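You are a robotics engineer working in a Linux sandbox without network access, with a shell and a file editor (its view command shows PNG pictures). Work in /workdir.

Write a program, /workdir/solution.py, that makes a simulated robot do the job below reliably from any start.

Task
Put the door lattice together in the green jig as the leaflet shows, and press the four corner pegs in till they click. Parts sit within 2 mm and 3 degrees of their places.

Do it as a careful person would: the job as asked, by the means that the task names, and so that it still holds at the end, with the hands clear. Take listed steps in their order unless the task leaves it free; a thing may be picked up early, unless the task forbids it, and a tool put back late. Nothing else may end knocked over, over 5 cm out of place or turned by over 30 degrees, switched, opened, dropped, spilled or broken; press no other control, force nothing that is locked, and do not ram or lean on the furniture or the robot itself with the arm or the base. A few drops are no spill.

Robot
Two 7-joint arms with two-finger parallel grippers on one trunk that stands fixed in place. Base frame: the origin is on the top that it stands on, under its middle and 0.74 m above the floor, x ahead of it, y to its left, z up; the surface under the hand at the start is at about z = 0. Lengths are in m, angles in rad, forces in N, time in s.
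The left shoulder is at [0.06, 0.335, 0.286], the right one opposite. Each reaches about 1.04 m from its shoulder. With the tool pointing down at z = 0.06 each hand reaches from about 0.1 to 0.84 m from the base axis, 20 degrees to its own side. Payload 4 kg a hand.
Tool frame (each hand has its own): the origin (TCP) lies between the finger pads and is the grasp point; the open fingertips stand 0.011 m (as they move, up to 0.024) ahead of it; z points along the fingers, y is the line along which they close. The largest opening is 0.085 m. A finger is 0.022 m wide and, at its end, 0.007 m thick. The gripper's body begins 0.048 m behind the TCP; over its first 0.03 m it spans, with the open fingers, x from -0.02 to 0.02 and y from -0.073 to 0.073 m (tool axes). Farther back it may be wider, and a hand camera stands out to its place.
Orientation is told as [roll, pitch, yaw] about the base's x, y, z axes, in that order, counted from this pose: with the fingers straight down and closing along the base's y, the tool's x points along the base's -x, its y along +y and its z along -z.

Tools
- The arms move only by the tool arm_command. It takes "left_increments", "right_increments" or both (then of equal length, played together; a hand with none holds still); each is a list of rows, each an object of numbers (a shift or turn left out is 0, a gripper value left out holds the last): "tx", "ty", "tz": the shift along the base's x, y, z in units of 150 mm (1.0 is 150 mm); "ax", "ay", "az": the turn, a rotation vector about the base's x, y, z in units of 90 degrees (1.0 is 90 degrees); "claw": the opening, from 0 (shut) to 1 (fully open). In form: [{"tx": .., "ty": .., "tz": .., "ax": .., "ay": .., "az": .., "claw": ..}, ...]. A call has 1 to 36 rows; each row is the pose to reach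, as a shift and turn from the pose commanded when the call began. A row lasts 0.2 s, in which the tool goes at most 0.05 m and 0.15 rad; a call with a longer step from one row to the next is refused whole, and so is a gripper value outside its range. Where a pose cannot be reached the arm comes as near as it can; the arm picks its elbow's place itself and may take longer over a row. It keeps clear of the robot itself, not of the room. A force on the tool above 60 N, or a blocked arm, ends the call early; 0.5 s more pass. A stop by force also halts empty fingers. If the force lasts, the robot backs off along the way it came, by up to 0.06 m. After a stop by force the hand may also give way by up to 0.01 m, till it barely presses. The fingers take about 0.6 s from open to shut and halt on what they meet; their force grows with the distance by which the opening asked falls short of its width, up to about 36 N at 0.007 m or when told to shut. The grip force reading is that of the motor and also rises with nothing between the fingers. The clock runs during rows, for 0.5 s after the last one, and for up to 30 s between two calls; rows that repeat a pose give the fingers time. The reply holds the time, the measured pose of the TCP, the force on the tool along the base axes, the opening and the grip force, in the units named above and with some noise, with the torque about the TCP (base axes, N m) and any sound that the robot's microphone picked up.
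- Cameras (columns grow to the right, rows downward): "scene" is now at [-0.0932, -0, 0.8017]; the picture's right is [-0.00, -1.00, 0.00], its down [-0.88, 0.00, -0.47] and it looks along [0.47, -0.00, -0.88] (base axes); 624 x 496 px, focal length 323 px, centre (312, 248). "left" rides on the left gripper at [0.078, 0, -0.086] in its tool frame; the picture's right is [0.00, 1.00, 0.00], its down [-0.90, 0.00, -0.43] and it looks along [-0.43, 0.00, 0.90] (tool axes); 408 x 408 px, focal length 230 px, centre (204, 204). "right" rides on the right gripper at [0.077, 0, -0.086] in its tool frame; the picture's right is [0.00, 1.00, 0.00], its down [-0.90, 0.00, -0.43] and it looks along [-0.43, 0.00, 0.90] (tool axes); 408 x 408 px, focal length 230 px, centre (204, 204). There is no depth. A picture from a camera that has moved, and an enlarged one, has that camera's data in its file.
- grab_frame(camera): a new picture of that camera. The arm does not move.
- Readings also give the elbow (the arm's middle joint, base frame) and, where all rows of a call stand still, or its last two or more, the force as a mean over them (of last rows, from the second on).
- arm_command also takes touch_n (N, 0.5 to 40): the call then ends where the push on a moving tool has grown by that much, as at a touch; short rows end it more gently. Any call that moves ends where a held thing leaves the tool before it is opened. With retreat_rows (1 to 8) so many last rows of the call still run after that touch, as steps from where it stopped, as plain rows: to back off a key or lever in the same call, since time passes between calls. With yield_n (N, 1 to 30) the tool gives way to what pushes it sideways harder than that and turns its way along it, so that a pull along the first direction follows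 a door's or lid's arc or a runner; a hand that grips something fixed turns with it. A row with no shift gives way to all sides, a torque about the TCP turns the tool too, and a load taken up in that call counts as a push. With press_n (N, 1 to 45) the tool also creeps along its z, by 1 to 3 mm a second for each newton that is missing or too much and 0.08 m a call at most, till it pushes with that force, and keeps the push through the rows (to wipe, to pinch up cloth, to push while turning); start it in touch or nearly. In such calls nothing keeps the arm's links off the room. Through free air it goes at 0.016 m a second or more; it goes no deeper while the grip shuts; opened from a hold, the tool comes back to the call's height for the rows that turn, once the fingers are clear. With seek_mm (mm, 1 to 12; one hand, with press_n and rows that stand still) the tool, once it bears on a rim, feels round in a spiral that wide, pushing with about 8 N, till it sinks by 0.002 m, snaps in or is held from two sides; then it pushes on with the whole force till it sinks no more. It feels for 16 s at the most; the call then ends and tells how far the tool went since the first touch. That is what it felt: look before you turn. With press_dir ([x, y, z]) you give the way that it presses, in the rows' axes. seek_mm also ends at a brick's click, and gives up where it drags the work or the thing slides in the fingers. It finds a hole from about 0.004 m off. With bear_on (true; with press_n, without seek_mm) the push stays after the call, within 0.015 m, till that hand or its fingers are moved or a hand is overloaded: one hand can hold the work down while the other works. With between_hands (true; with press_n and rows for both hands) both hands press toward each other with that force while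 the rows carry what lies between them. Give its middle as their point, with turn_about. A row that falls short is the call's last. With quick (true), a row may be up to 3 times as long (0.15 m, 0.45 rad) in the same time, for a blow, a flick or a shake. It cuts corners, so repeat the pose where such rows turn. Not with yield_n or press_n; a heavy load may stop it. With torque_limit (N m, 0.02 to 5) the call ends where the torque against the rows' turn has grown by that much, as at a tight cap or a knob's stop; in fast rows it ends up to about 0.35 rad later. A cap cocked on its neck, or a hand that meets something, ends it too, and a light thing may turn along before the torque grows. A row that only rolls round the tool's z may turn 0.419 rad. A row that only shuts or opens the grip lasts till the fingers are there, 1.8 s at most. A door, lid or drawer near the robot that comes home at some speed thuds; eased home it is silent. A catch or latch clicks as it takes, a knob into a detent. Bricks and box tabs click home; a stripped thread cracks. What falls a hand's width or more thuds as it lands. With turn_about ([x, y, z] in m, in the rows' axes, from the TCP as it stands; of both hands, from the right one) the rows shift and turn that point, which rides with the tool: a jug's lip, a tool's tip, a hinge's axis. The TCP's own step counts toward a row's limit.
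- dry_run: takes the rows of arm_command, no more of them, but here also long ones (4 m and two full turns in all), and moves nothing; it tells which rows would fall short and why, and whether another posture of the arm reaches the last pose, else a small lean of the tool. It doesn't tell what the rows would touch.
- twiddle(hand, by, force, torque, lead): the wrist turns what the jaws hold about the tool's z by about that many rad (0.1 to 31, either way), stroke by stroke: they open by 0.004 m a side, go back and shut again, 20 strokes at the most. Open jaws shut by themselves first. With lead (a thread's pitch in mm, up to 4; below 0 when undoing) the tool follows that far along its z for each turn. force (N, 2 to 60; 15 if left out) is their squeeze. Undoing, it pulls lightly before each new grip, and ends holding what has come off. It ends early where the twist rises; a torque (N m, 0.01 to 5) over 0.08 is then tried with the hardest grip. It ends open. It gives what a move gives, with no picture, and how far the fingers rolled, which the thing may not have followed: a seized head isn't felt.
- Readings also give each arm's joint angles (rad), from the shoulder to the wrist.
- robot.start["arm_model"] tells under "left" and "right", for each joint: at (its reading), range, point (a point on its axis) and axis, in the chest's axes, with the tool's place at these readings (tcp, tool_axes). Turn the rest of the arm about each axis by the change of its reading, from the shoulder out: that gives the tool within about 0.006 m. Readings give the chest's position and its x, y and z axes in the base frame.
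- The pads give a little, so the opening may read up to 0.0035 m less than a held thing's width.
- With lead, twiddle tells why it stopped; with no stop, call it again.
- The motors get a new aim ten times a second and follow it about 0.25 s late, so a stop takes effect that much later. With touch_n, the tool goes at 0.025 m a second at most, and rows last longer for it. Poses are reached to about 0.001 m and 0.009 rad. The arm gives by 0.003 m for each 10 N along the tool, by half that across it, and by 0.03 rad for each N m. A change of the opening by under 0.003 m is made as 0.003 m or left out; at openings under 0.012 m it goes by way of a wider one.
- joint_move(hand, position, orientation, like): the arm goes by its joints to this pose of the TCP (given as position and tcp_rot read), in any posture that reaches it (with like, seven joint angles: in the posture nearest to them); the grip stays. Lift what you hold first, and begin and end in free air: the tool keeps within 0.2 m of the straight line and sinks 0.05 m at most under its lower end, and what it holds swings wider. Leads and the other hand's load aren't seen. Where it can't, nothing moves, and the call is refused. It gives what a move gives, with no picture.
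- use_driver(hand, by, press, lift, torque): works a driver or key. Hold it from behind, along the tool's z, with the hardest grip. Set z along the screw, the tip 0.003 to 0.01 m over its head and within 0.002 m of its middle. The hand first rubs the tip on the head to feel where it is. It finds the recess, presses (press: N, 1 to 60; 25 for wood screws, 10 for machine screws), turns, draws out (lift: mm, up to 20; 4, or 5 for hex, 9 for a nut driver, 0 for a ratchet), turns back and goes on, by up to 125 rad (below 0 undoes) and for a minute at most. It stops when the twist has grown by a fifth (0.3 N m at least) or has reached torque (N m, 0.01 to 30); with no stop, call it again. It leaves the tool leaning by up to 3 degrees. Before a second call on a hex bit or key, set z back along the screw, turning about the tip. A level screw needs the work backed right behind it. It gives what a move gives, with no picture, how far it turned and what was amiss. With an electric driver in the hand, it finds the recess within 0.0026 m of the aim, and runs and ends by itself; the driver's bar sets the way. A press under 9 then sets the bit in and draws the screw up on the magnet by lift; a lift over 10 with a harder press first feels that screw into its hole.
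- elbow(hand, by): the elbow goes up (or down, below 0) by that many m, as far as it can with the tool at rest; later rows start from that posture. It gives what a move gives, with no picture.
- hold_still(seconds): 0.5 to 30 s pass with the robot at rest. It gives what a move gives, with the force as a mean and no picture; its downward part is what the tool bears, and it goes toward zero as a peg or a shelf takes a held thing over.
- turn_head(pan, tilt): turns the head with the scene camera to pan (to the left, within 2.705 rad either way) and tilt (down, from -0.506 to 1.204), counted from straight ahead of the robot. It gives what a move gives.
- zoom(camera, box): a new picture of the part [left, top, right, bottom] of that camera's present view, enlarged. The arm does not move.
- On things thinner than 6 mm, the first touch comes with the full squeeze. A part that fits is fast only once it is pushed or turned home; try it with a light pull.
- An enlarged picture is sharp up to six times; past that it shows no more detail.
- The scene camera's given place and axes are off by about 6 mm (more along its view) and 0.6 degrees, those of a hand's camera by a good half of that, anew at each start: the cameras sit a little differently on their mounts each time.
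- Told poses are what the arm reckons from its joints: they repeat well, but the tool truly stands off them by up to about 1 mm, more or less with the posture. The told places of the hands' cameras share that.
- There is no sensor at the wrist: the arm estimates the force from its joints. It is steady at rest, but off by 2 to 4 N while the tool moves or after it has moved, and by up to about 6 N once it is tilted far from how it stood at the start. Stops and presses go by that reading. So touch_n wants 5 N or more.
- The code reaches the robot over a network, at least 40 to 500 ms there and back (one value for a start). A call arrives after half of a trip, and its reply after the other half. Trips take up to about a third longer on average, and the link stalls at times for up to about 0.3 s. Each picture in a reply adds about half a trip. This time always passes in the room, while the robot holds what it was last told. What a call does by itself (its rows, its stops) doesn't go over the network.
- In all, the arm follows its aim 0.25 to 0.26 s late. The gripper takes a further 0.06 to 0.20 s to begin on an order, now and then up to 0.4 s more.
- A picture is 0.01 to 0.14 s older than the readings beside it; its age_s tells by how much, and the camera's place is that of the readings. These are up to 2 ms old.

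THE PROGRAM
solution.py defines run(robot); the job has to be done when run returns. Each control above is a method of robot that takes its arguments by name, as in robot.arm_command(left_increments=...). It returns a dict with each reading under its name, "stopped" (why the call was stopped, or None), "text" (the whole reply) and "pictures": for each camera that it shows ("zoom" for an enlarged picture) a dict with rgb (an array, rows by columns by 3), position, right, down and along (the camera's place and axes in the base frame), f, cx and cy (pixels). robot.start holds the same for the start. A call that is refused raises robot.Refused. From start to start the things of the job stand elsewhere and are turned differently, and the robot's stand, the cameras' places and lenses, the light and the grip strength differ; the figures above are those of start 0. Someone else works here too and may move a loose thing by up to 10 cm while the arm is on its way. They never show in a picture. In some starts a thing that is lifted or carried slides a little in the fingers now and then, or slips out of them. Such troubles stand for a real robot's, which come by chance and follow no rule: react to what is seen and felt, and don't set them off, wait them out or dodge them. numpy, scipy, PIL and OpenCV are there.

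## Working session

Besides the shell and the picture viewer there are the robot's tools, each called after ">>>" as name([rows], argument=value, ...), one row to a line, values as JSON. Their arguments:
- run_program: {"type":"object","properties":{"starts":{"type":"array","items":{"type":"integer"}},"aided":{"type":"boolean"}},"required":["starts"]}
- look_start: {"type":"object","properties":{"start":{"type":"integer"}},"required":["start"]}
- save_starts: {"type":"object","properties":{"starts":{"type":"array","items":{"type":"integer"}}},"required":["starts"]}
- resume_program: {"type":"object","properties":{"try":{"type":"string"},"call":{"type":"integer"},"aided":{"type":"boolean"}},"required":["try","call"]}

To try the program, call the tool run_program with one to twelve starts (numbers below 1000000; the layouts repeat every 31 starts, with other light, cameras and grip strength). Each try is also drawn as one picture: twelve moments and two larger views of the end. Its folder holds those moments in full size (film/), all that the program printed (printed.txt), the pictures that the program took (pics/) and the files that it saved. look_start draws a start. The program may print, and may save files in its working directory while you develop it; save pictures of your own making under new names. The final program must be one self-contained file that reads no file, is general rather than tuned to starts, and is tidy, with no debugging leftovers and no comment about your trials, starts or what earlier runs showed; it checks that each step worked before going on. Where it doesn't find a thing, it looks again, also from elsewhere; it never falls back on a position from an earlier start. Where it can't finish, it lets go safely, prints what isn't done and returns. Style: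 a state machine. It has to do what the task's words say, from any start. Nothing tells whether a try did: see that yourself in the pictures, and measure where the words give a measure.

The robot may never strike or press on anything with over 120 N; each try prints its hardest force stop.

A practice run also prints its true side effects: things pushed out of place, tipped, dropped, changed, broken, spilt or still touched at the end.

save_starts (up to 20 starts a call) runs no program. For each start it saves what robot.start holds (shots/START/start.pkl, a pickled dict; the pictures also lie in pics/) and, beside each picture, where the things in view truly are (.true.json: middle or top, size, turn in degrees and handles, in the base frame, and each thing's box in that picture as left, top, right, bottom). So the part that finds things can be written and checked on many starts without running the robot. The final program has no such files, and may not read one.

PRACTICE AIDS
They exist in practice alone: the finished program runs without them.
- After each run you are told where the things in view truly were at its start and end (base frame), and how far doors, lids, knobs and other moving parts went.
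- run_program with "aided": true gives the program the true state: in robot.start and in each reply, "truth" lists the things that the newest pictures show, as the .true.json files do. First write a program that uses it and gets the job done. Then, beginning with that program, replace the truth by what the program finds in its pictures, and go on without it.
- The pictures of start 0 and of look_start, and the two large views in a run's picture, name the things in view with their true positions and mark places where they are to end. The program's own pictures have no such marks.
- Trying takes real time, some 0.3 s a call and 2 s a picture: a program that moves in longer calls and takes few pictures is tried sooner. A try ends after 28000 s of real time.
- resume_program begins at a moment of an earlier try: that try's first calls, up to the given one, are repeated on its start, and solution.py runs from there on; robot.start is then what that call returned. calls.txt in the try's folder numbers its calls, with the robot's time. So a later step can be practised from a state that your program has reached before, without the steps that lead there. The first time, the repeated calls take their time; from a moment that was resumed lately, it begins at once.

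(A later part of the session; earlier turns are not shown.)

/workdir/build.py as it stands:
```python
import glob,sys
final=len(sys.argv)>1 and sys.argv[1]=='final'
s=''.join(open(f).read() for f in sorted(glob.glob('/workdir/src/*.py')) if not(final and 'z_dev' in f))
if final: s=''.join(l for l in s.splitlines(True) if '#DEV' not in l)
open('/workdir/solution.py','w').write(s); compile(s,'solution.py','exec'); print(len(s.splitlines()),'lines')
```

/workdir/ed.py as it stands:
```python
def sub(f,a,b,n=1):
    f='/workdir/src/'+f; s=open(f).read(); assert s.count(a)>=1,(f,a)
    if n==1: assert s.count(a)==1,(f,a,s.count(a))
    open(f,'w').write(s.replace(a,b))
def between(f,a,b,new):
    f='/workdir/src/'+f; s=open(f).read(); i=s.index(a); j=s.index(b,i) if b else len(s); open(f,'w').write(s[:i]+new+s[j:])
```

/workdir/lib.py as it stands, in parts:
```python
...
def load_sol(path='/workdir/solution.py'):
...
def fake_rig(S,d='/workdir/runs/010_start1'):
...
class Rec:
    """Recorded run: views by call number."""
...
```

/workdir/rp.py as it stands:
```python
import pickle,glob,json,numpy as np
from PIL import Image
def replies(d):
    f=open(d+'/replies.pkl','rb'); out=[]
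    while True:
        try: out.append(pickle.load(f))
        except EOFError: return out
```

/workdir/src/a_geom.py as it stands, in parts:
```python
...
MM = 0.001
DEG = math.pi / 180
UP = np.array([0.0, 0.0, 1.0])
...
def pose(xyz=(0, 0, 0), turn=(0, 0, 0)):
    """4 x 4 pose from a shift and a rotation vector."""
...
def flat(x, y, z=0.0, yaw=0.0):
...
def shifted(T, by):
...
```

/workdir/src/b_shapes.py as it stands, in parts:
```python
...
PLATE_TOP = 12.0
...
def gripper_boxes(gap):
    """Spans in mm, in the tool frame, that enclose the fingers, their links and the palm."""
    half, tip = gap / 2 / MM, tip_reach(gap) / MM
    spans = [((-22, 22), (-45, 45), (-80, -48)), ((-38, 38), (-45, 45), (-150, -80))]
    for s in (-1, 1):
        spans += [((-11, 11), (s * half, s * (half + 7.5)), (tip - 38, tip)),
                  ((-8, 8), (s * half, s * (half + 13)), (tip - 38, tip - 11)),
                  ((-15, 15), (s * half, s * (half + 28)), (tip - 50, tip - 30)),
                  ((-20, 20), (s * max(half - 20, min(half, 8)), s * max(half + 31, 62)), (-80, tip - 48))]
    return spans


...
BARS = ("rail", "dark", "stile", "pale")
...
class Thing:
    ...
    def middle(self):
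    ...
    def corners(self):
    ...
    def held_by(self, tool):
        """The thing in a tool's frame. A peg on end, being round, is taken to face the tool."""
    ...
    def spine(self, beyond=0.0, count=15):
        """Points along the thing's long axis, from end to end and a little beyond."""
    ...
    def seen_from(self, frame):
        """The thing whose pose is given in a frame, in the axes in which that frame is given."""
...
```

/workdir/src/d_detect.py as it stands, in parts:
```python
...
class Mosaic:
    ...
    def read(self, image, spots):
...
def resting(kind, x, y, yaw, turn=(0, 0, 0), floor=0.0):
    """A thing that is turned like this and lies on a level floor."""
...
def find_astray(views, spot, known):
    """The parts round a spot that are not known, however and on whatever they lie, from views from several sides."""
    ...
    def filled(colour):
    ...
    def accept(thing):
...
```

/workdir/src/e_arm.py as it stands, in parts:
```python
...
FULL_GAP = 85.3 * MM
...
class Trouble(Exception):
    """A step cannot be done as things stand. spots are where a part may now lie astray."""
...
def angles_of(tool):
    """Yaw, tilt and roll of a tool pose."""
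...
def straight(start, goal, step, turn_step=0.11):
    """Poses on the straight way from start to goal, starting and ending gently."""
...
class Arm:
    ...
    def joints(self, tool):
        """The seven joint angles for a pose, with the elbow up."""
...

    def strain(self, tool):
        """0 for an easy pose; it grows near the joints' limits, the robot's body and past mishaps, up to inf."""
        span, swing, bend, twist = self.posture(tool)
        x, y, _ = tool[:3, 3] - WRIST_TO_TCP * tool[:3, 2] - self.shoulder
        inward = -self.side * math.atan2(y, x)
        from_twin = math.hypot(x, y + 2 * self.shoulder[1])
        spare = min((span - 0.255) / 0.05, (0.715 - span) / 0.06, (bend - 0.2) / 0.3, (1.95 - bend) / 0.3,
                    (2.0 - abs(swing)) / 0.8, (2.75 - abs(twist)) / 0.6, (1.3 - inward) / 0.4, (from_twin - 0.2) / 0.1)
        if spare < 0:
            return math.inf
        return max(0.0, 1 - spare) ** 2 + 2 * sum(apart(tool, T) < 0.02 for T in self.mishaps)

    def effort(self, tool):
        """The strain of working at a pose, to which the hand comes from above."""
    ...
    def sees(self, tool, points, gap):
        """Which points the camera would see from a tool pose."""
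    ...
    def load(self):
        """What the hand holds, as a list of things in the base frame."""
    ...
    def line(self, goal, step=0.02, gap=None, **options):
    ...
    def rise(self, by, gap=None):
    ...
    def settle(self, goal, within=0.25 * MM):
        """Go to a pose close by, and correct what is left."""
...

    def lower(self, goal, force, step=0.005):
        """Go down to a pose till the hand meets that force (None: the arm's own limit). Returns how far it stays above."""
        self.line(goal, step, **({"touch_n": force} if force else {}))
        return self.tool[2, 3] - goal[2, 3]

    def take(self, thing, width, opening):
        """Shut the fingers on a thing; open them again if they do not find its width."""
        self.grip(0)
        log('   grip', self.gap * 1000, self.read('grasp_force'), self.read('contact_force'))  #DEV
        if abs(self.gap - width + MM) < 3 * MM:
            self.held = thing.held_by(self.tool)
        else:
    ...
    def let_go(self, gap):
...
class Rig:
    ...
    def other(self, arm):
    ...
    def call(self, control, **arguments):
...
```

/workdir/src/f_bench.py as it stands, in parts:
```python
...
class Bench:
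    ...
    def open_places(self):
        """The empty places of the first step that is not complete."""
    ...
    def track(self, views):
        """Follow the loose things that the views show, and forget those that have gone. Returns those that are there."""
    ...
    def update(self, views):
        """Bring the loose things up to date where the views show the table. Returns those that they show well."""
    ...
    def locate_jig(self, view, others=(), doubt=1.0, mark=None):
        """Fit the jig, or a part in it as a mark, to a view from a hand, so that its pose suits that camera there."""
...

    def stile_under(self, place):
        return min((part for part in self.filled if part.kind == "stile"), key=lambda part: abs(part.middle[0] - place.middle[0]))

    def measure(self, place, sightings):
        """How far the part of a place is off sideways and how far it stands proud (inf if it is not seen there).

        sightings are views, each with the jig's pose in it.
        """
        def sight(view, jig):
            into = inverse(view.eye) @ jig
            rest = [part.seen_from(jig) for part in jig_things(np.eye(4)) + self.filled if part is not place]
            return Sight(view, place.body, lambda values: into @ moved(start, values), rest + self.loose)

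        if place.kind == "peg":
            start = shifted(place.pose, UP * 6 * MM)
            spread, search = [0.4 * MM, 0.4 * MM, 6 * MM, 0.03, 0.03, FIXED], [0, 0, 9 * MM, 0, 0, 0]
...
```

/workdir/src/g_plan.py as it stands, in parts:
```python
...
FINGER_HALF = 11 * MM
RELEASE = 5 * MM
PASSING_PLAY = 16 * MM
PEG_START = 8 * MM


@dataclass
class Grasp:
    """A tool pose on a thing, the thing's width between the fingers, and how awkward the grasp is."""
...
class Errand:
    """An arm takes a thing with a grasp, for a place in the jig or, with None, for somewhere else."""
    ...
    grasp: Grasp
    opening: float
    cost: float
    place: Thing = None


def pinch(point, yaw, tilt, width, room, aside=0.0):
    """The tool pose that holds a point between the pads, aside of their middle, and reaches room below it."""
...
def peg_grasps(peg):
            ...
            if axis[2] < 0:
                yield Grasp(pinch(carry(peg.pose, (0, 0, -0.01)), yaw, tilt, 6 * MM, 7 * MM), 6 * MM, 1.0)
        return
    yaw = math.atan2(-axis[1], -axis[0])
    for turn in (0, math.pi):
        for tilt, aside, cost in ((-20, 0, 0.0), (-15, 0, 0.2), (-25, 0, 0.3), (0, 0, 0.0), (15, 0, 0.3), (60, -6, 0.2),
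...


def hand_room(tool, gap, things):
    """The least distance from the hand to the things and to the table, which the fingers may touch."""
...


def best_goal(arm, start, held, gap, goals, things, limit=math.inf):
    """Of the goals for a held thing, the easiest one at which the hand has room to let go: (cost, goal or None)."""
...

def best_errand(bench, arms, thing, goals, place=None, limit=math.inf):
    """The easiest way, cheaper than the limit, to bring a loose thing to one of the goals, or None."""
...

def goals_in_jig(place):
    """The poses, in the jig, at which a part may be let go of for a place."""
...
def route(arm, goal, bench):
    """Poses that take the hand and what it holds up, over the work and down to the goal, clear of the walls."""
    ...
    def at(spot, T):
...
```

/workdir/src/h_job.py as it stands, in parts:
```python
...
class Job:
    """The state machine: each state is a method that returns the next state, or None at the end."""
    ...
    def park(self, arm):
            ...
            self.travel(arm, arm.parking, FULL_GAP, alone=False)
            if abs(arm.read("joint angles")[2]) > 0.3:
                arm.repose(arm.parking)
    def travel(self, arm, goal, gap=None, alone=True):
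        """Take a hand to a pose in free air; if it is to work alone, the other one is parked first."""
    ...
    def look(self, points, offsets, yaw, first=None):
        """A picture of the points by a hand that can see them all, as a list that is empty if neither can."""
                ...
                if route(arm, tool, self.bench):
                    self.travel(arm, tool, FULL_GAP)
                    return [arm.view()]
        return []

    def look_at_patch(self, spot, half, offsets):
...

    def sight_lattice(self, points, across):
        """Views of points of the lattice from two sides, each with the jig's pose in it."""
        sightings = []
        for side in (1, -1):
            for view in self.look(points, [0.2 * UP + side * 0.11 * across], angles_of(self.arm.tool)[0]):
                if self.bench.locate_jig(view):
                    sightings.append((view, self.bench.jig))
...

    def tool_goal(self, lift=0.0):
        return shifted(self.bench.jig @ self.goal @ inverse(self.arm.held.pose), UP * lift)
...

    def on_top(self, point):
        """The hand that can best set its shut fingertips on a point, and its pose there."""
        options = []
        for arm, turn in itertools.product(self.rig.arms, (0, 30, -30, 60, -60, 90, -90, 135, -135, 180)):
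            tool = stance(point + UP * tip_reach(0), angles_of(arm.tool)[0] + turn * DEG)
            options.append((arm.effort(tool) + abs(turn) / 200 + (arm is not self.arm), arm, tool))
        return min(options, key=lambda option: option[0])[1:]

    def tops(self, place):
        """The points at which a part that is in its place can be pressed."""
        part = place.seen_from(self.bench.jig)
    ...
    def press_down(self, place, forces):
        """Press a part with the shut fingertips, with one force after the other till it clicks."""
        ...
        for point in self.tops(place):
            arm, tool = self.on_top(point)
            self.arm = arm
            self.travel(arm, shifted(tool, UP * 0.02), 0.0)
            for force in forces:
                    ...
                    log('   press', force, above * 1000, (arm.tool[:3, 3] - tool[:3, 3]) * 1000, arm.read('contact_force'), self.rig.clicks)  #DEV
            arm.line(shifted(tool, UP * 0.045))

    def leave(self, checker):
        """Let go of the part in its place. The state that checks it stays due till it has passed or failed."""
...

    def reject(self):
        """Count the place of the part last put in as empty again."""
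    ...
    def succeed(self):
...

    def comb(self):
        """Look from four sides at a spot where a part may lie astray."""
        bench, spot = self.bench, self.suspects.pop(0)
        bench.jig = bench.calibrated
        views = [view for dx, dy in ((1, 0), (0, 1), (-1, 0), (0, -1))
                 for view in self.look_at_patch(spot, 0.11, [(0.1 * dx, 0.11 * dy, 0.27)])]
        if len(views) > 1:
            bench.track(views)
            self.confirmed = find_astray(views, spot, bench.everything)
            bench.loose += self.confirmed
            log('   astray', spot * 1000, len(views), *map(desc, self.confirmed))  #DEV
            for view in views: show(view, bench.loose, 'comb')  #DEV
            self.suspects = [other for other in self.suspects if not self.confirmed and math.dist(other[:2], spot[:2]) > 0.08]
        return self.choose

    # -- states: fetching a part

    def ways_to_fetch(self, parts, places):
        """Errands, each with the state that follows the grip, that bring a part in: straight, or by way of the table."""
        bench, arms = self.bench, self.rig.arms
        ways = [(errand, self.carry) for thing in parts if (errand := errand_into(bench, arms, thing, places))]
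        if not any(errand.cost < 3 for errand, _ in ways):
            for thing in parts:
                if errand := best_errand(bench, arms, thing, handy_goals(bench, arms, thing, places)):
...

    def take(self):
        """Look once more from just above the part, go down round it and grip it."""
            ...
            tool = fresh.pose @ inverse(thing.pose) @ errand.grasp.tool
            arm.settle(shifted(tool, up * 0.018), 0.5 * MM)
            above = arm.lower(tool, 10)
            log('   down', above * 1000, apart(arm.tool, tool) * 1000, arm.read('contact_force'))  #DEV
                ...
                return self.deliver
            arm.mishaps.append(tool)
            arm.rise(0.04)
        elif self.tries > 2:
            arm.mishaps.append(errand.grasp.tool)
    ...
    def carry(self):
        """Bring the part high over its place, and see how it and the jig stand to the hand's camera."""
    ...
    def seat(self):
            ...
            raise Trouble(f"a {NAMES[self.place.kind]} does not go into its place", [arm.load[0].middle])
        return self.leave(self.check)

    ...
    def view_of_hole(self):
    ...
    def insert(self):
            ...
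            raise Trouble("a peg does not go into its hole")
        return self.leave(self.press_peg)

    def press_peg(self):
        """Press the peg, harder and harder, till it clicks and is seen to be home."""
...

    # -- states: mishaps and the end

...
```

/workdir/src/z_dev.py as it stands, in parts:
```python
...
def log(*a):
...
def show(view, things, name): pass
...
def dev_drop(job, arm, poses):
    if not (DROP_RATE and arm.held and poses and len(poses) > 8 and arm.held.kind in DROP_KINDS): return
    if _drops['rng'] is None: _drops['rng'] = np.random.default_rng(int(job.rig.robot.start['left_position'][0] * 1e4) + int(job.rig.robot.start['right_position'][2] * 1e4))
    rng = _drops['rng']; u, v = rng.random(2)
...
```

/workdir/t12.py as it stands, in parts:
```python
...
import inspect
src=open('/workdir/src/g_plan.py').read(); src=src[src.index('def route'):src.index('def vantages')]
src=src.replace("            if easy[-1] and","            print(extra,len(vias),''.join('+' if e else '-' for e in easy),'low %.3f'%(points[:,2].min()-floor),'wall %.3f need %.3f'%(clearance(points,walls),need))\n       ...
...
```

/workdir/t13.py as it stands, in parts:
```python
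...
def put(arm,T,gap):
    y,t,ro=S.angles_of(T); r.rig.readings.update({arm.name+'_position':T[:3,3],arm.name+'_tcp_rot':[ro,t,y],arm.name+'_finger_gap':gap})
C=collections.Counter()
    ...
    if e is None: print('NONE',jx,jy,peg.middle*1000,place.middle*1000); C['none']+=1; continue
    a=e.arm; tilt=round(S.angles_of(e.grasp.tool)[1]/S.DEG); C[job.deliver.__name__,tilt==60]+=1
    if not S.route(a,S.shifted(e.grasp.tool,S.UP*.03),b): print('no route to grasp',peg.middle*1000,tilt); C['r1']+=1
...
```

View /workdir/pics/a.png

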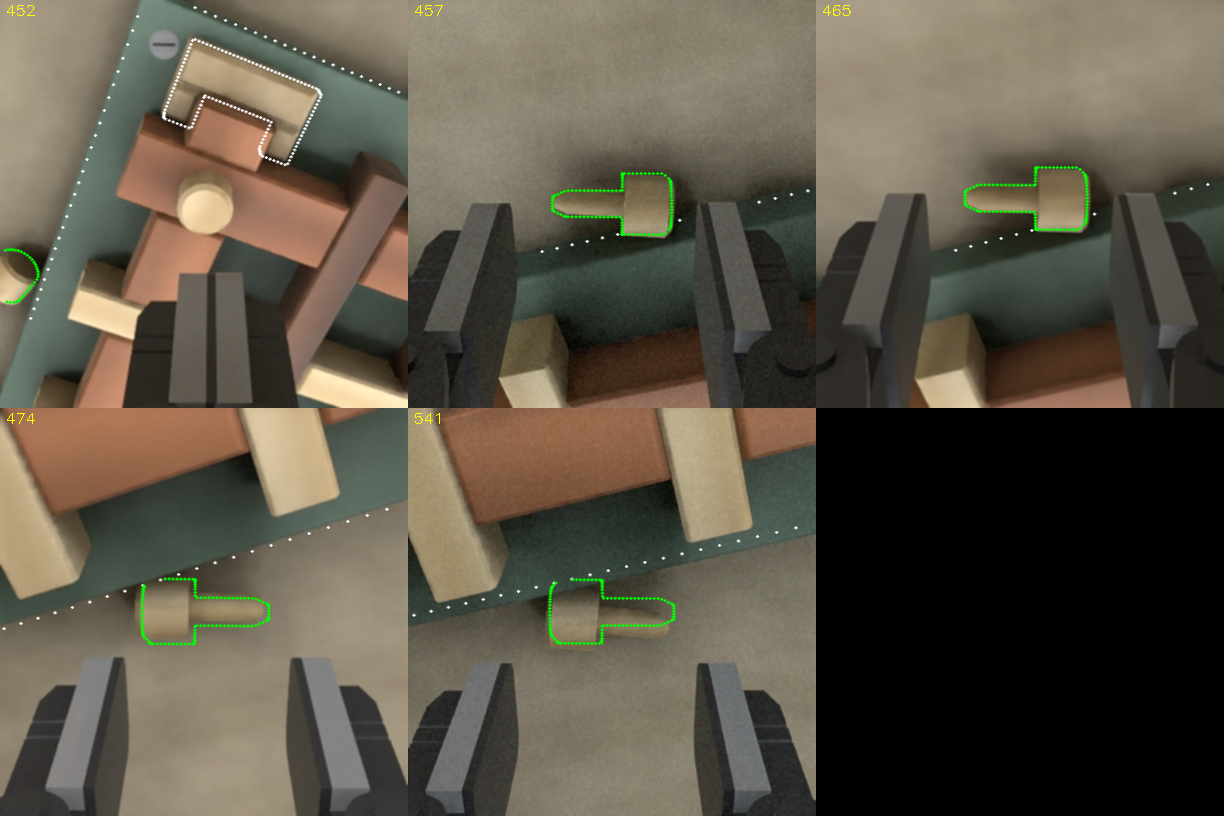

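```bash
cd /workdir && ls shots | tr '\n' ' '; ls shots/12 shots/12/pics; python3 - <<'E'
import json,glob,numpy as np
for s in sorted(map(int,__import__('os').listdir('shots'))):
    T={}
    for f in glob.glob(f'shots/{s}/pics/*.true.json'):
        d=json.load(open(f)); d=d if isinstance(d,list) else d.get('things',d)
        for t in d: T[t['name'],tuple(t.get('middle',t.get('top',[0])))]=t
    if s==12: print([t for k,t in T.items() if 'peg' in k[0]][:1], set(k[0] for k in T))
    print(s,[(round(k[1][0]*1000),round(k[1][1]*1000)) for k in T if 'peg' in k[0]], [k[1] for k in T if 'jig' in k[0]])
E
for s in runs/012_start* runs/013_start{3,5,7,15}; do echo $s $(grep -m1 calib\  $s/log.txt | cut -c10-34) $(grep -m1 loose $s/log.txt | grep -o "pegS([0-9,-]*"); done
```

```text
0 1 10 11 12 13 14 15 2 3 4 5 6 7 8 9 shots/12:
pics
start.pkl

shots/12/pics:
000_left.json
000_left.png
000_right.json
000_right.png
000_scene.json
000_scene.png
0 [] []
1 [] []
2 [] []
3 [] []
4 [] []
5 [] []
6 [] []
7 [] []
8 [] []
9 [] []
10 [] []
11 [] []
[] set()
12 [] []
13 [] []
14 [] []
15 [] []
runs/012_start0 [350. 49.66 0.48] 1. pegS(516,24,7 pegS(523,-342,7 pegS(488,-141,7 pegS(532,71,7
runs/012_start1 [350.16 -0.14 0.26] 1. pegS(398,-200,7 pegS(253,-397,7 pegS(516,-53,7 pegS(188,-440,7
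runs/012_start10 [349.55 49.96 0.53] 1. pegS(560,-333,7 pegS(531,-88,7 pegS(511,-15,7 pegS(460,-411,7 pegS(624,-442,7
runs/012_start11 [299.7 50.09 0.34] 1. pegS(377,-316,7 pegS(461,-62,7 pegS(291,-488,7 pegS(486,-390,7
runs/012_start12 [350.56 50.09 0.25] 1. pegS(501,-97,7 pegS(424,-121,7 pegS(494,90,7 pegS(481,-2,7
runs/012_start13 [349.25 50.44 0.14] 1. pegS(536,-420,7 pegS(272,-252,7 pegS(537,-314,7 pegS(642,-142,7
runs/012_start14 [350.2 50.02 0.27] 1. pegS(306,-432,7 pegS(472,-395,7 pegS(506,-29,7 pegS(526,-393,7
runs/012_start2 [350.61 49.89 0.25] 1. pegS(435,-299,7 pegS(505,54,7 pegS(356,-437,7 pegS(518,-361,7
runs/012_start4 [350.73 50.05 0.33] 1. pegS(298,-149,7 pegS(260,-449,7 pegS(435,-123,7 pegS(158,-145,7
runs/012_start6 [349.94 50.48 0.43] 1. pegS(471,-422,7 pegS(586,-141,7 pegS(508,-100,7 pegS(519,100,7
runs/012_start8 [349.5 50.35 0.3 ] 1. pegS(551,-110,7 pegS(531,-406,7 pegS(555,-284,7 pegS(324,-446,7
runs/012_start9 [299.78 100.28 0.4 ] 1. pegS(475,150,7 pegS(451,-90,7 pegS(251,-391,7 pegS(449,-355,7
runs/013_start3 [350.02 50.06 0.41] 1. pegS(559,-288,7 pegS(632,-215,7 pegS(547,-385,7 pegS(504,-110,7
runs/013_start5 [350.3 49.66 0.13] 1. pegS(535,4,7 pegS(521,145,7 pegS(555,-311,7 pegS(461,-117,7
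runs/013_start7 [349.94 50.18 0.35] 1. pegS(379,-394,7 pegS(470,-403,7 pegS(426,-389,7 pegS(459,-124,7
runs/013_start15 [350.12 0.55 0.35] 1. pegS(559,-384,7 pegS(336,-296,7 pegS(392,-399,7 pegS(573,-275,7
```

```bash
cd /workdir && cat > e1.py <<'E'
from ed import *
sub('b_shapes.py','((-38, 38), (-45, 45), (-150, -80))]','((-38, 38), (-45, 45), (-84, -80)), ((-53, 53), (-53, 53), (-150, -84))]')
between('g_plan.py','''    yaw = math.atan2(-axis[1], -axis[0])
    for turn''','def hand_room','''    for yaw in math.atan2(-axis[1], -axis[0]) + np.array([0, math.pi]):
        for tilt, aside, cost in ((-22.5, 0, 0.0), (-19, 0, 0.3), (-26, 0, 0.3), (0, 0, 0.0), (15, 0, 0.3), (60, -6, 0.2),
                                  (0, 7, 1.0), (0, -7, 1.0)):
            yield Grasp(pinch(head, yaw, tilt * DEG, width, room, aside * MM), width, cost)
        yield Grasp(pinch(carry(peg.pose, (0, 0, -FINGER_HALF - 2 * MM)), yaw, 0, SHAFT_WIDTH, room), SHAFT_WIDTH, 1.2)
        for aside, askew in itertools.product((0, 7, -7), (0, 12, -12, 24, -24)):
            tool = pinch(peg.spine().mean(axis=0), yaw + (90 + askew) * DEG, 0, length, room, aside * MM)
            yield Grasp(tool, length, 1.5 + abs(aside) / 14 + abs(askew) / 30)


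''')
sub('g_plan.py','yaw, tilt, 6 * MM, 7 * MM), 6 * MM, 1.0)','yaw, tilt, SHAFT_WIDTH, 7 * MM), SHAFT_WIDTH, 1.0)')
sub('g_plan.py','PEG_START = 8 * MM\n','''PEG_START = 8 * MM
SHAFT_WIDTH = 6 * MM
# Ways to open round a thing: the play beside it and the least room to other things, in mm, and what that costs.
OPENINGS = ((6, 3, 0), (4, 3, 0.2), (3, 3, 0.5), (3, 2, 1.2), (2.5, 1, 2.5), (2, -0.5, 5))
''')
sub('g_plan.py','''    opening: float
    cost: float''','''    opening: float
    room: float
    cost: float''')
between('g_plan.py','def best_errand(','def goals_in_jig','''def room_to_take(bench, thing, tool, opening):
    """The room that the open hand has round a loose thing. The fingers may touch what the thing lies on."""
    above_plate = thing.corners[:, 2].min() > (PLATE_TOP - 1.5) * MM
    others = [other for other in bench.everything if other is not thing and not (above_plate and other.kind == "plate")]
    return hand_room(tool, opening, others)


def best_errand(bench, arms, thing, goals, place=None, limit=math.inf):
    """The easiest way, cheaper than the limit, to bring a loose thing to one of the goals, or None."""
    others, best = [other for other in bench.everything if other is not thing], None
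    for grasp in sorted((peg_grasps if thing.kind == "peg" else bar_grasps)(thing), key=lambda grasp: grasp.cost):
        for arm in arms:
            cost = grasp.cost + (arm.effort(grasp.tool) if grasp.cost < limit else 0)
            if cost >= limit:
                continue
            if place and thing.kind in BARS and not arm.sees(grasp.tool, thing.spine(4 * MM, 2), grasp.width).any():
                continue
            for play, room, extra in OPENINGS:
                opening = grasp.width + 2 * play * MM
                if cost + extra < limit and room_to_take(bench, thing, grasp.tool, opening) > room * MM:
                    held = thing.held_by(grasp.tool)
                    more, goal = best_goal(arm, grasp.tool, held, grasp.width, goals, others, limit - cost - extra)
                    if goal is not None:
                        limit = cost + extra + more
                        best = Errand(arm, thing, grasp, opening, room * MM, limit, place)
                    break
    return best


''')
sub('h_job.py','''            arm.settle(shifted(tool, up * 0.018), 0.5 * MM)
''','''            if room_to_take(self.bench, thing, tool, errand.opening) < errand.room - 0.7 * MM:
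                thing.pose, self.confirmed = fresh.pose, [thing]
                self.tries += 1
                return self.choose
            arm.settle(shifted(tool, up * 0.018), 0.5 * MM)
''')
sub('h_job.py','''            arm.mishaps.append(tool)
            arm.rise(0.04)
''','''            for either in self.rig.arms:
                either.mishaps.append(tool)
            arm.rise(0.04)
''')
E
python3 e1.py && python3 build.py && cat > t21.py <<'E'
from lib import *
import collections
S=load_sol(); S.log=lambda *a:None; np.set_printoptions(precision=0,suppress=True,linewidth=200)
r=Rec(S,'runs/012_start9'); b=r.at(9999); arms=r.rig.arms; b.jig=S.flat(.35,.05,0,np.pi/2); b.filled=[p for s in b.steps[:5] for p in s]
for gap in (1,3,6):
  print('gap',gap)
  for a in range(-90,91,10):
    peg=S.resting('peg',.5,0,(90+a)*S.DEG,(0,np.pi/2,0)); peg.pose[0,3]+=.472+gap*.001-peg.corners[:,0].min(); b.loose=[peg]
    best=None
    for g in S.peg_grasps(peg):
        if min(x.effort(g.tool) for x in arms)>1: continue
        for play,room,extra in S.OPENINGS:
            if S.room_to_take(b,peg,g.tool,g.width+2*play*.001)>room*.001:
                c=(round(g.cost+extra,1),room,round(g.width*1000)); best=min(best or c,c); break
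    print(a,best,end='; ')
  print()
E
python3 t21.py
```

```text
2209 lines
gap 1
-90 (0.0, 3, 14); -80 (0.0, 3, 14); -70 (0.0, 3, 14); -60 (1.0, 3, 14); -50 (3.5, 1, 14); -40 (6.0, -0.5, 14); -30 (4.0, 2, 27); -20 (5.3, 1, 27); -10 (3.6, 2, 27); 0 (2.0, 3, 27); 10 (2.4, 3, 27); 20 (2.4, 3, 27); 30 (2.8, 3, 27); 40 (3.0, 3, 27); 50 (2.4, 2, 6); 60 (1.2, 3, 6); 70 (1.2, 3, 6); 80 (1.2, 3, 6); 90 (1.2, 3, 6); 
gap 3
-90 (0.0, 3, 14); -80 (0.0, 3, 14); -70 (0.0, 3, 14); -60 (0.5, 3, 14); -50 (2.2, 2, 14); -40 (4.0, 2, 27); -30 (2.8, 3, 27); -20 (2.8, 3, 27); -10 (2.4, 3, 27); 0 (2.0, 3, 27); 10 (2.0, 3, 27); 20 (2.4, 3, 27); 30 (2.4, 3, 27); 40 (2.8, 3, 27); 50 (1.4, 3, 6); 60 (1.2, 3, 6); 70 (1.2, 3, 6); 80 (1.2, 3, 6); 90 (1.0, 3, 14); 
gap 6
-90 (0.0, 3, 14); -80 (0.0, 3, 14); -70 (0.0, 3, 14); -60 (0.0, 3, 14); -50 (0.8, 3, 14); -40 (2.8, 3, 27); -30 (2.8, 3, 27); -20 (2.4, 3, 27); -10 (2.0, 3, 27); 0 (2.0, 3, 27); 10 (1.9, 3, 27); 20 (2.0, 3, 27); 30 (2.3, 3, 27); 40 (2.4, 2, 6); 50 (1.2, 3, 6); 60 (1.2, 3, 6); 70 (1.2, 3, 6); 80 (1.0, 3, 14); 90 (1.0, 3, 14); 
```

```bash
cd /workdir && cat > t22.py <<'E'
from lib import *
from rp import replies
S=load_sol(); np.set_printoptions(precision=2,suppress=True,linewidth=200)
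R=replies(sys.argv[1]); rig=fake_rig(S,sys.argv[1]); name=sys.argv[2]; arm=rig.arms[name=='right']; print(arm.limits.T)
for n in range(int(sys.argv[3]),int(sys.argv[4])):
    nm,kw,rep=R[n]
    if name+'_position' not in rep: continue
    rig.readings.update(rep)
    print(n,nm,arm.tool[:3,3]*1000,S.angles_of(arm.tool)/S.DEG,np.array(arm.read('joint angles')),'model',np.array(arm.joints(arm.tool)),rep['stopped'], [l for l in rep['text'].split('\n') if not l.startswith(('left_','right_','chest','head','t:')) and 'allow' not in l])
E
python3 t22.py runs/013_start5 left 366 412 | cut -c1-330
```

```text
[[-3.05 -2.2  -3.05  0.03 -3.05 -2.04 -3.05]
 [ 3.05  2.2   3.05  2.53  3.05  2.04  3.05]]
366 arm_command [100.5 655.1 260.5] [-179.51   -0.11    0.23] [-1.24  0.1   0.23  1.91 -0.02  1.13  1.47] model [-1.45  0.11  0.    1.91  0.    1.13  1.44] None []
367 arm_command [100.5 655.1 260.6] [-179.51   -0.11    0.23] [-1.24  0.1   0.23  1.91 -0.02  1.13  1.47] model [-1.45  0.11  0.    1.91  0.    1.13  1.44] None []
368 arm_command [100.5 655.1 260.6] [-179.51   -0.11    0.23] [-1.24  0.1   0.23  1.91 -0.02  1.13  1.47] model [-1.45  0.11  0.    1.91  0.    1.13  1.44] None []
369 arm_command [577.6 144.4 197.4] [150.17  -9.97   0.23] [ 0.29  0.8  -0.14  1.03  0.12  1.49  0.1 ] model [0.36 0.79 0.   1.04 0.02 1.49 0.16] None []
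371 arm_command [366.  352.4 240.3] [149.89  24.98  -0.4 ] [-0.48 -0.11 -0.04  2.3  -0.53  0.75  1.32] model [-0.42 -0.11  0.    2.3  -0.52  0.75  1.3 ] None []
373 arm_command [337.5 238.5 158.8] [89.73 24.92 -0.11] [-0.3   0.24 -0.19  2.28 -0.58  0.76  2.15] model [-0.14  0.23  0.    2.29 -0.63  0.79  2.2 ] None []
375 arm_command [366.7  58.1 158.1] [-179.79   25.1     0.17] [ 1.83  0.5   1.14  2.19 -0.34  0.42 -0.53] model [ 1.    0.31  0.    2.17  0.76  0.54 -1.64] None []
377 arm_command [442.3 164.1  99.8] [150.   -15.01  -0.11] [ 0.79  0.74  0.59  1.65 -0.36  1.14  0.44] model [0.43 0.68 0.   1.63 0.03 1.09 0.08] None []
379 arm_command [441.5 164.6  86.9] [152.18 -15.01  -0.11] [ 0.78  0.76  0.59  1.66 -0.38  1.11  0.43] model [0.42 0.7  0.   1.65 0.02 1.05 0.05] None []
380 arm_command [441.6 164.5  87.2] [152.12 -15.01  -0.11] [ 0.78  0.76  0.59  1.66 -0.38  1.11  0.43] model [0.42 0.7  0.   1.65 0.02 1.05 0.05] None []
381 arm_command [442.  163.9  69.2] [152.01 -14.78   0.29] [ 0.77  0.79  0.57  1.68 -0.4   1.07  0.44] model [0.42 0.73 0.   1.66 0.01 1.01 0.06] None []
382 arm_command [441.9 164.   69.2] [152.01 -14.78   0.29] [ 0.77  0.79  0.57  1.68 -0.4   1.07  0.44] model [0.42 0.73 0.   1.66 0.02 1.01 0.06] None []
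383 arm_command [442.  164.   69.1] [152.01 -14.78   0.29] [ 0.77  0.79  0.57  1.68 -0.4   1.07  0.44] model [0.42 0.73 0.   1.66 0.02 1.01 0.06] None []
384 arm_command [442.  163.6 109.8] [152.01 -14.67   0.29] [ 0.78  0.72  0.59  1.65 -0.35  1.16  0.41] model [0.42 0.66 0.   1.63 0.01 1.1  0.06] None []
385 arm_command [578.  143.5 197.1] [150.29 -10.71  -0.11] [ 0.61  0.84  0.59  1.03 -0.36  1.55  0.41] model [0.36 0.8  0.   1.02 0.03 1.51 0.15] None []
387 arm_command [366.2 350.9 239.7] [149.6   25.55  -0.23] [ 0.42 -0.18  0.75  2.33 -0.35  0.67  1.11] model [-0.43 -0.11  0.    2.31 -0.54  0.75  1.33] None []
389 arm_command [337.5 238.9 159. ] [90.18 25.1   0.29] [ 0.52  0.29  0.82  2.31 -0.8   0.96  2.44] model [-0.14  0.24  0.    2.28 -0.63  0.8   2.2 ] None []
391 arm_command [366.2  56.6 158.3] [179.91  24.81  -0.11] [ 1.89  0.56  1.26  2.19 -0.54  0.48 -0.33] model [ 1.    0.32  0.    2.16  0.74  0.55 -1.62] None []
393 arm_command [435.  162.5 100.2] [ 60.22 -15.07   0.11] [ 0.97  0.58  0.5   1.95 -0.01  0.68  1.56] model [0.62 0.54 0.   1.93 0.4  0.73 1.17] None []
395 arm_command [434.3 162.8  87.9] [ 57.93 -15.01   0.11] [0.95 0.59 0.48 1.97 0.   0.63 1.59] model [0.62 0.56 0.   1.96 0.42 0.68 1.18] None []
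396 arm_command [434.6 162.7  69.2] [ 58.38 -15.07   0.11] [ 0.94  0.63  0.47  1.98 -0.01  0.58  1.58] model [0.62 0.6  0.   1.97 0.45 0.64 1.13] None []
397 arm_command [434.7 162.6  69.3] [ 58.38 -15.07   0.11] [ 0.94  0.63  0.47  1.98 -0.01  0.58  1.58] model [0.62 0.6  0.   1.97 0.45 0.64 1.13] None []
398 arm_command [434.7 162.6  69.3] [ 58.38 -15.07   0.11] [ 0.94  0.63  0.47  1.98 -0.01  0.58  1.58] model [0.62 0.6  0.   1.97 0.45 0.64 1.13] None []
399 arm_command [435.  162.1 109.1] [ 58.44 -15.01  -0.17] [0.96 0.55 0.49 1.95 0.02 0.69 1.57] model [0.62 0.52 0.   1.94 0.39 0.74 1.21] None []
400 arm_command [577.3 144.  197.8] [149.89 -10.08   0.  ] [ 0.69  0.87  0.78  1.06 -0.49  1.57  0.5 ] model [0.36 0.79 0.   1.04 0.03 1.49 0.16] None []
402 arm_command [366.6 351.  239.9] [149.89  25.1    0.  ] [ 0.68 -0.23  0.94  2.32 -0.2   0.66  0.94] model [-0.42 -0.1   0.    2.3  -0.53  0.75  1.31] None []
404 arm_command [337.  237.6 158.6] [90.13 25.1   0.11] [ 2.02 -0.47  1.94  2.32 -0.    0.62  1.52] model [-0.14  0.23  0.    2.29 -0.63  0.79  2.2 ] None []
406 arm_command [350.7 -49.  159.2] [117.8   25.32  -0.23] [ 3.06 -0.96  1.59  2.12  1.44  0.99 -1.03] model [ 0.86  0.35  0.    2.09 -0.35  0.28  0.54] None ['left hand out of reach, approached as far as the arm can: row 16 (row 16: joint 1 at its end (1 is at the shoulder); short by 0.001 m and 0.105 rad)']
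407 arm_command [350.6 -48.8 240.4] [117.8   25.32  -0.23] [ 2.99 -0.87  1.41  1.99  1.2   1.11 -0.85] model [ 0.86  0.21  0.    1.96 -0.18  0.55  0.36] None []
408 joint_move [350.7 -48.6 240.5] [117.8   25.44  -0.23] [ 0.85  0.21  0.    1.96 -0.19  0.55  0.38] model [ 0.85  0.21  0.    1.96 -0.18  0.54  0.37] None []
409 arm_command [ 99.7 654.3 260.7] [-179.91    0.11    0.11] [-0.76  0.11  0.78  1.93 -0.09  1.14  1.57] model [-1.45  0.1   0.    1.91 -0.    1.13  1.45] None []
410 joint_move [ 99.9 655.  260.7] [-179.97   -0.06    0.23] [-1.4   0.1   0.06  1.91 -0.01  1.13  1.46] model [-1.45  0.11  0.    1.91  0.    1.13  1.45] None []
```

```bash
cd /workdir && cat > e1.py <<'E'
from ed import *
between('e_arm.py','    def lower(','    def take(','''    def lower(self, goal, force, step=0.005):
        """Go down to a pose till the hand meets that force (None: the arm's own limit). Returns how far it stays above."""
        poses = straight(self.tool, goal, step) + [goal]
        stopped = self.play(poses, touch_n=force) if force else self.play(poses + [goal] * 10)
        above = self.tool[2, 3] - goal[2, 3]
        if not stopped and above > 8 * MM:
            # Rows count from the pose last commanded, so the part of it that was not followed is taken back.
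            self.rise(above)
        return above

''')
sub('e_arm.py','''    def strain(self''','''    def straighten(self):
        """Bring the elbow back up where it has wandered aside."""
        if abs(self.read("joint angles")[2]) > 0.6:
            before = self.read("joint angles")  #DEV
            with contextlib.suppress(self.rig.robot.Refused):
                self.rig.call("elbow", hand=self.name, by=0.2)
            log('   elbow', self.name, np.array(before), np.array(self.read("joint angles")))  #DEV

    def strain(self''')
sub('h_job.py','''                    self.travel(arm, tool, FULL_GAP)
                    return [arm.view()]''','''                    self.travel(arm, tool, FULL_GAP)
                    arm.straighten()
                    return [arm.view()]''')
between('h_job.py','    def sight_lattice(','    def tool_goal(','''    def sight_lattice(self, points, across):
        """Views of points of the lattice from two sides, each with the jig's pose in it."""
        yaw = angles_of(self.arm.tool)[0]
        return self.bench.sightings([view for side in (1, -1) for view in self.look(points, [0.2 * UP + side * 0.11 * across], yaw)])

''')
sub('f_bench.py','''    def stile_under(''','''    def sightings(self, views):
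        """The views that show the jig, each with the jig's pose in it."""
        return [(view, self.jig) for view in views if self.locate_jig(view)]

    def stile_under(''')
sub('f_bench.py','''(inf if it is not seen there).

        sightings are views, each with the jig's pose in it.
        """''','''(inf if it is not seen there)."""''')
between('h_job.py','    def on_top(','    def tops(','''    def on_top(self, point):
        """Choose the hand that can best set its shut fingertips, or their lower edge, on a point. Returns its pose there."""
        options = []
        for arm, turn, tilt in itertools.product(self.rig.arms, range(-150, 181, 30), (0, 14, -14, 25, -25)):
            tool = pinch(point, angles_of(arm.tool)[0] + turn * DEG, tilt * DEG, 0, 0, -np.sign(tilt) * FINGER_HALF)
            options.append((arm.effort(tool) + abs(turn) / 200 + abs(tilt) / 15 + 0.7 * (arm is not self.arm), arm, tool))
        _, self.arm, tool = min(options, key=lambda option: option[0])
        return tool

''')
sub('h_job.py','''            arm, tool = self.on_top(point)
            self.arm = arm
''','''            tool, arm = self.on_top(point), self.arm
''')
sub('h_job.py','''            arm.line(shifted(tool, UP * 0.045))
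''','''            arm.line(tool @ pose((0, 0, -0.045)))
''')
between('h_job.py','    def press_peg(','    # -- states: mishaps','''    def gauge_peg(self):
        """How far the peg is off its hole and how far it stands proud, seen from the hand over it or else from two sides."""
        bench, view = self.bench, self.view_of_hole()
        bench.locate_jig(view, mark=bench.stile_under(self.place))
        errors = bench.measure(self.place, [(view, bench.jig)])
        if max(errors) == math.inf:
            errors = bench.measure(self.place, self.sight_lattice(self.tops(self.place), bench.jig[:3, 0]))
        return errors

    def press_peg(self):
        """Press the peg, harder and harder, till it clicks and is seen to be home."""
        tool, clicks = self.on_top(self.tops(self.place)[0]), self.rig.clicks
        self.travel(self.arm, tool @ pose((0, 0, -0.045)), 0.0)
        for turn, forces in enumerate(((14, 28, 40), (40, None), (None,), ())):
            aside, proud = self.gauge_peg()
            if proud < 1.8 * MM and (self.rig.clicks > clicks or turn > 1):
                return self.succeed()
            if aside > 2.5 * MM or not forces:
                break
            self.press_down(self.place, forces)
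        self.arm.mishaps.append(tool)
        self.reject()
        raise Trouble("a peg is not home in its hole", self.tops(self.place))

''')
between('h_job.py','    def leave(','    def reject(','''    def accept(self):
        """Count the place as filled. The state that checks it stays due till the part has passed or failed."""
        self.bench.filled.append(self.place)
        self.due, self.presses = self.press_peg if self.place.kind == "peg" else self.check, 0

    def leave(self):
        """Let go of the part in its place, and go on to check it."""
        self.arm.let_go(self.arm.gap + RELEASE)
        self.accept()
        self.arm.rise(0.04)
        return self.due

''')
sub('h_job.py','self.leave(self.check)','self.leave()')
sub('h_job.py','self.leave(self.press_peg)','self.leave()')
between('h_job.py','    def comb(','    # -- states: fetching','''    def comb(self):
        """Look from four sides at a spot where a part may lie astray, or may have got into its place after all."""
        bench, spot = self.bench, self.suspects[0]
        views = [view for dx, dy in ((1, 0), (0, 1), (-1, 0), (0, -1))
                 for view in self.look_at_patch(spot, 0.11, [(0.1 * dx, 0.11 * dy, 0.27)])]
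        self.suspects.pop(0)
        if self.place in bench.open_places() and math.dist(self.place.seen_from(bench.jig).middle[:2], spot[:2]) < 0.1:
            aside, proud = bench.measure(self.place, bench.sightings(views))
            if aside < 2 * MM and proud < (14 if self.place.kind == "peg" else 1.5) * MM:
                self.suspects.clear()
                self.accept()
                return self.due
        if len(views) > 1:
            bench.jig = bench.calibrated
            bench.track(views)
            self.confirmed = find_astray(views, spot, bench.everything)
            bench.loose += self.confirmed
            log('   astray', spot * 1000, len(views), *map(desc, self.confirmed))  #DEV
            for view in views: show(view, bench.loose, 'comb')  #DEV
            self.suspects = [other for other in self.suspects if not self.confirmed and math.dist(other[:2], spot[:2]) > 0.08]
        return self.choose

''')
E
python3 e1.py && python3 build.py && cat > t23.py <<'E'
from lib import *
S=load_sol(); S.log=lambda *a:None; np.set_printoptions(precision=0,suppress=True,linewidth=200)
r=Rec(S,'runs/012_start9'); b=r.at(9999); arms=r.rig.arms
job=S.Job(r.rig.robot); job.rig=r.rig; job.bench=b; leaf=b.walls[-1]
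def put(arm,T,gap):
    y,t,ro=S.angles_of(T); r.rig.readings.update({arm.name+'_position':T[:3,3],arm.name+'_tcp_rot':[ro,t,y],arm.name+'_finger_gap':gap})
b.filled=[p for s in b.steps for p in s]; b.loose=[]
for jx in (.25,.3,.35,.4):
  for jy in (-.1,0,.05,.1,.15):
    b.jig=S.flat(jx,jy,0,np.pi/2); leaf.pose[:2,3]=[.57+max(0,jx-.35),jy+.05]; out=[]
    for place in b.steps[5]:
        for a in arms: put(a,a.parking,0.)
        job.arm=arms[1]; T=job.on_top(job.tops(place)[0]); V=T@S.pose((0,0,-.045))
        out.append('%s t%d e%.1f r%d s%d'%(job.arm.name[0],round(S.angles_of(T)[1]/S.DEG),job.arm.effort(T),bool(S.route(job.arm,V,b)),job.arm.sees(V,place.seen_from(b.jig).spine()[-5:],0).all()))
    print(jx,jy,*out,sep=' | ')
E
python3 t23.py
```

```text
2238 lines
0.25 | -0.1 | r t0 e0.0 r1 s1 | r t0 e0.9 r1 s1 | r t0 e0.1 r1 s1 | r t-25 e0.1 r1 s1
0.25 | 0 | r t0 e0.1 r1 s1 | r t-14 e0.6 r1 s1 | r t0 e0.0 r1 s1 | r t-14 e0.2 r1 s1
0.25 | 0.05 | r t0 e0.2 r1 s1 | r t-14 e0.7 r1 s1 | r t0 e0.0 r1 s1 | r t0 e0.6 r1 s1
0.25 | 0.1 | r t0 e0.3 r1 s1 | r t-14 e0.9 r1 s1 | r t0 e0.0 r1 s1 | r t0 e0.8 r1 s1
0.25 | 0.15 | r t0 e0.3 r1 s1 | r t-25 e0.6 r1 s1 | r t0 e0.0 r1 s1 | r t0 e1.0 r1 s1
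0.3 | -0.1 | r t0 e0.0 r1 s1 | r t0 e0.4 r1 s1 | r t0 e0.0 r1 s1 | r t-14 e0.5 r1 s1
0.3 | 0 | r t0 e0.0 r1 s1 | r t0 e0.7 r1 s1 | r t0 e0.0 r1 s1 | r t0 e0.4 r1 s1
0.3 | 0.05 | r t0 e0.0 r1 s1 | r t0 e0.9 r1 s1 | r t0 e0.0 r1 s1 | r t0 e0.1 r1 s1
0.3 | 0.1 | r t0 e0.1 r1 s1 | r t-14 e0.5 r1 s1 | r t0 e0.0 r1 s1 | r t0 e0.3 r1 s1
0.3 | 0.15 | r t0 e0.5 r1 s1 | r t-14 e0.6 r1 s1 | r t0 e0.0 r1 s1 | r t0 e0.5 r1 s1
0.35 | -0.1 | r t0 e0.0 r1 s1 | r t0 e0.1 r1 s1 | r t0 e0.0 r1 s1 | r t-14 e0.0 r1 s1
0.35 | 0 | r t0 e0.0 r1 s1 | r t0 e0.4 r1 s1 | r t0 e0.0 r1 s1 | r t0 e0.2 r1 s1
0.35 | 0.05 | r t0 e0.0 r1 s1 | r t0 e0.5 r1 s1 | r t0 e0.0 r1 s1 | r t0 e0.0 r1 s1
0.35 | 0.1 | r t0 e0.2 r1 s1 | r t0 e0.6 r1 s1 | r t0 e0.0 r1 s1 | r t0 e0.1 r1 s1
0.35 | 0.15 | l t0 e0.0 r1 s1 | r t0 e0.8 r1 s1 | r t0 e0.0 r1 s1 | r t0 e0.2 r1 s1
0.4 | -0.1 | r t0 e0.0 r1 s1 | r t0 e0.0 r1 s1 | r t0 e0.0 r1 s1 | r t0 e0.3 r1 s1
0.4 | 0 | r t0 e0.0 r1 s1 | r t0 e0.2 r1 s1 | r t0 e0.0 r1 s1 | r t0 e0.0 r1 s1
0.4 | 0.05 | r t0 e0.1 r1 s1 | r t0 e0.3 r1 s1 | r t0 e0.0 r1 s1 | r t0 e0.0 r1 s1
0.4 | 0.1 | l t0 e0.0 r1 s1 | r t0 e0.4 r1 s1 | r t0 e0.0 r1 s1 | r t0 e0.0 r1 s1
0.4 | 0.15 | l t0 e0.0 r1 s1 | r t0 e0.5 r1 s1 | r t0 e0.0 r1 s1 | r t0 e0.0 r1 s1
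```

```bash
cd /workdir && sed -i "s/C\[job.deliver.__name__,tilt==60\]/C[job.deliver.__name__,tilt]/" t13.py && (python3 t13.py 2 > o1.txt & python3 t13.py 3 > o2.txt; wait; cat o1.txt o2.txt)
```

```text
NONE 0.35 0.05 [407. 239.   7.] [118.  88.  30.]
NONE 0.3 0.0 [264. 214.   7.] [118.  88.  30.]
Counter({('lay_down', -22): 26, ('carry', -22): 17, ('carry', 60): 3, ('lay_down', -23): 3, ('lay_down', 0): 3, ('carry', -26): 2, 'none': 2, ('carry', -23): 2, ('lay_down', -26): 1, ('lay_down', 15): 1})
NONE 0.35 0.05 [ 231. -298.    7.] [-118.   88.   30.]
NONE 0.3 0.0 [204. 280.   7.] [118. -88.  30.]
NONE 0.3 0.0 [249. 265.   7.] [-118.   88.   30.]
Counter({('carry', -22): 25, ('lay_down', -22): 15, ('lay_down', 0): 4, ('carry', -23): 4, ('lay_down', -23): 4, 'none': 3, ('lay_down', -26): 1, ('carry', -26): 1, ('lay_down', 15): 1, ('carry', -19): 1, ('carry', 60): 1})
```

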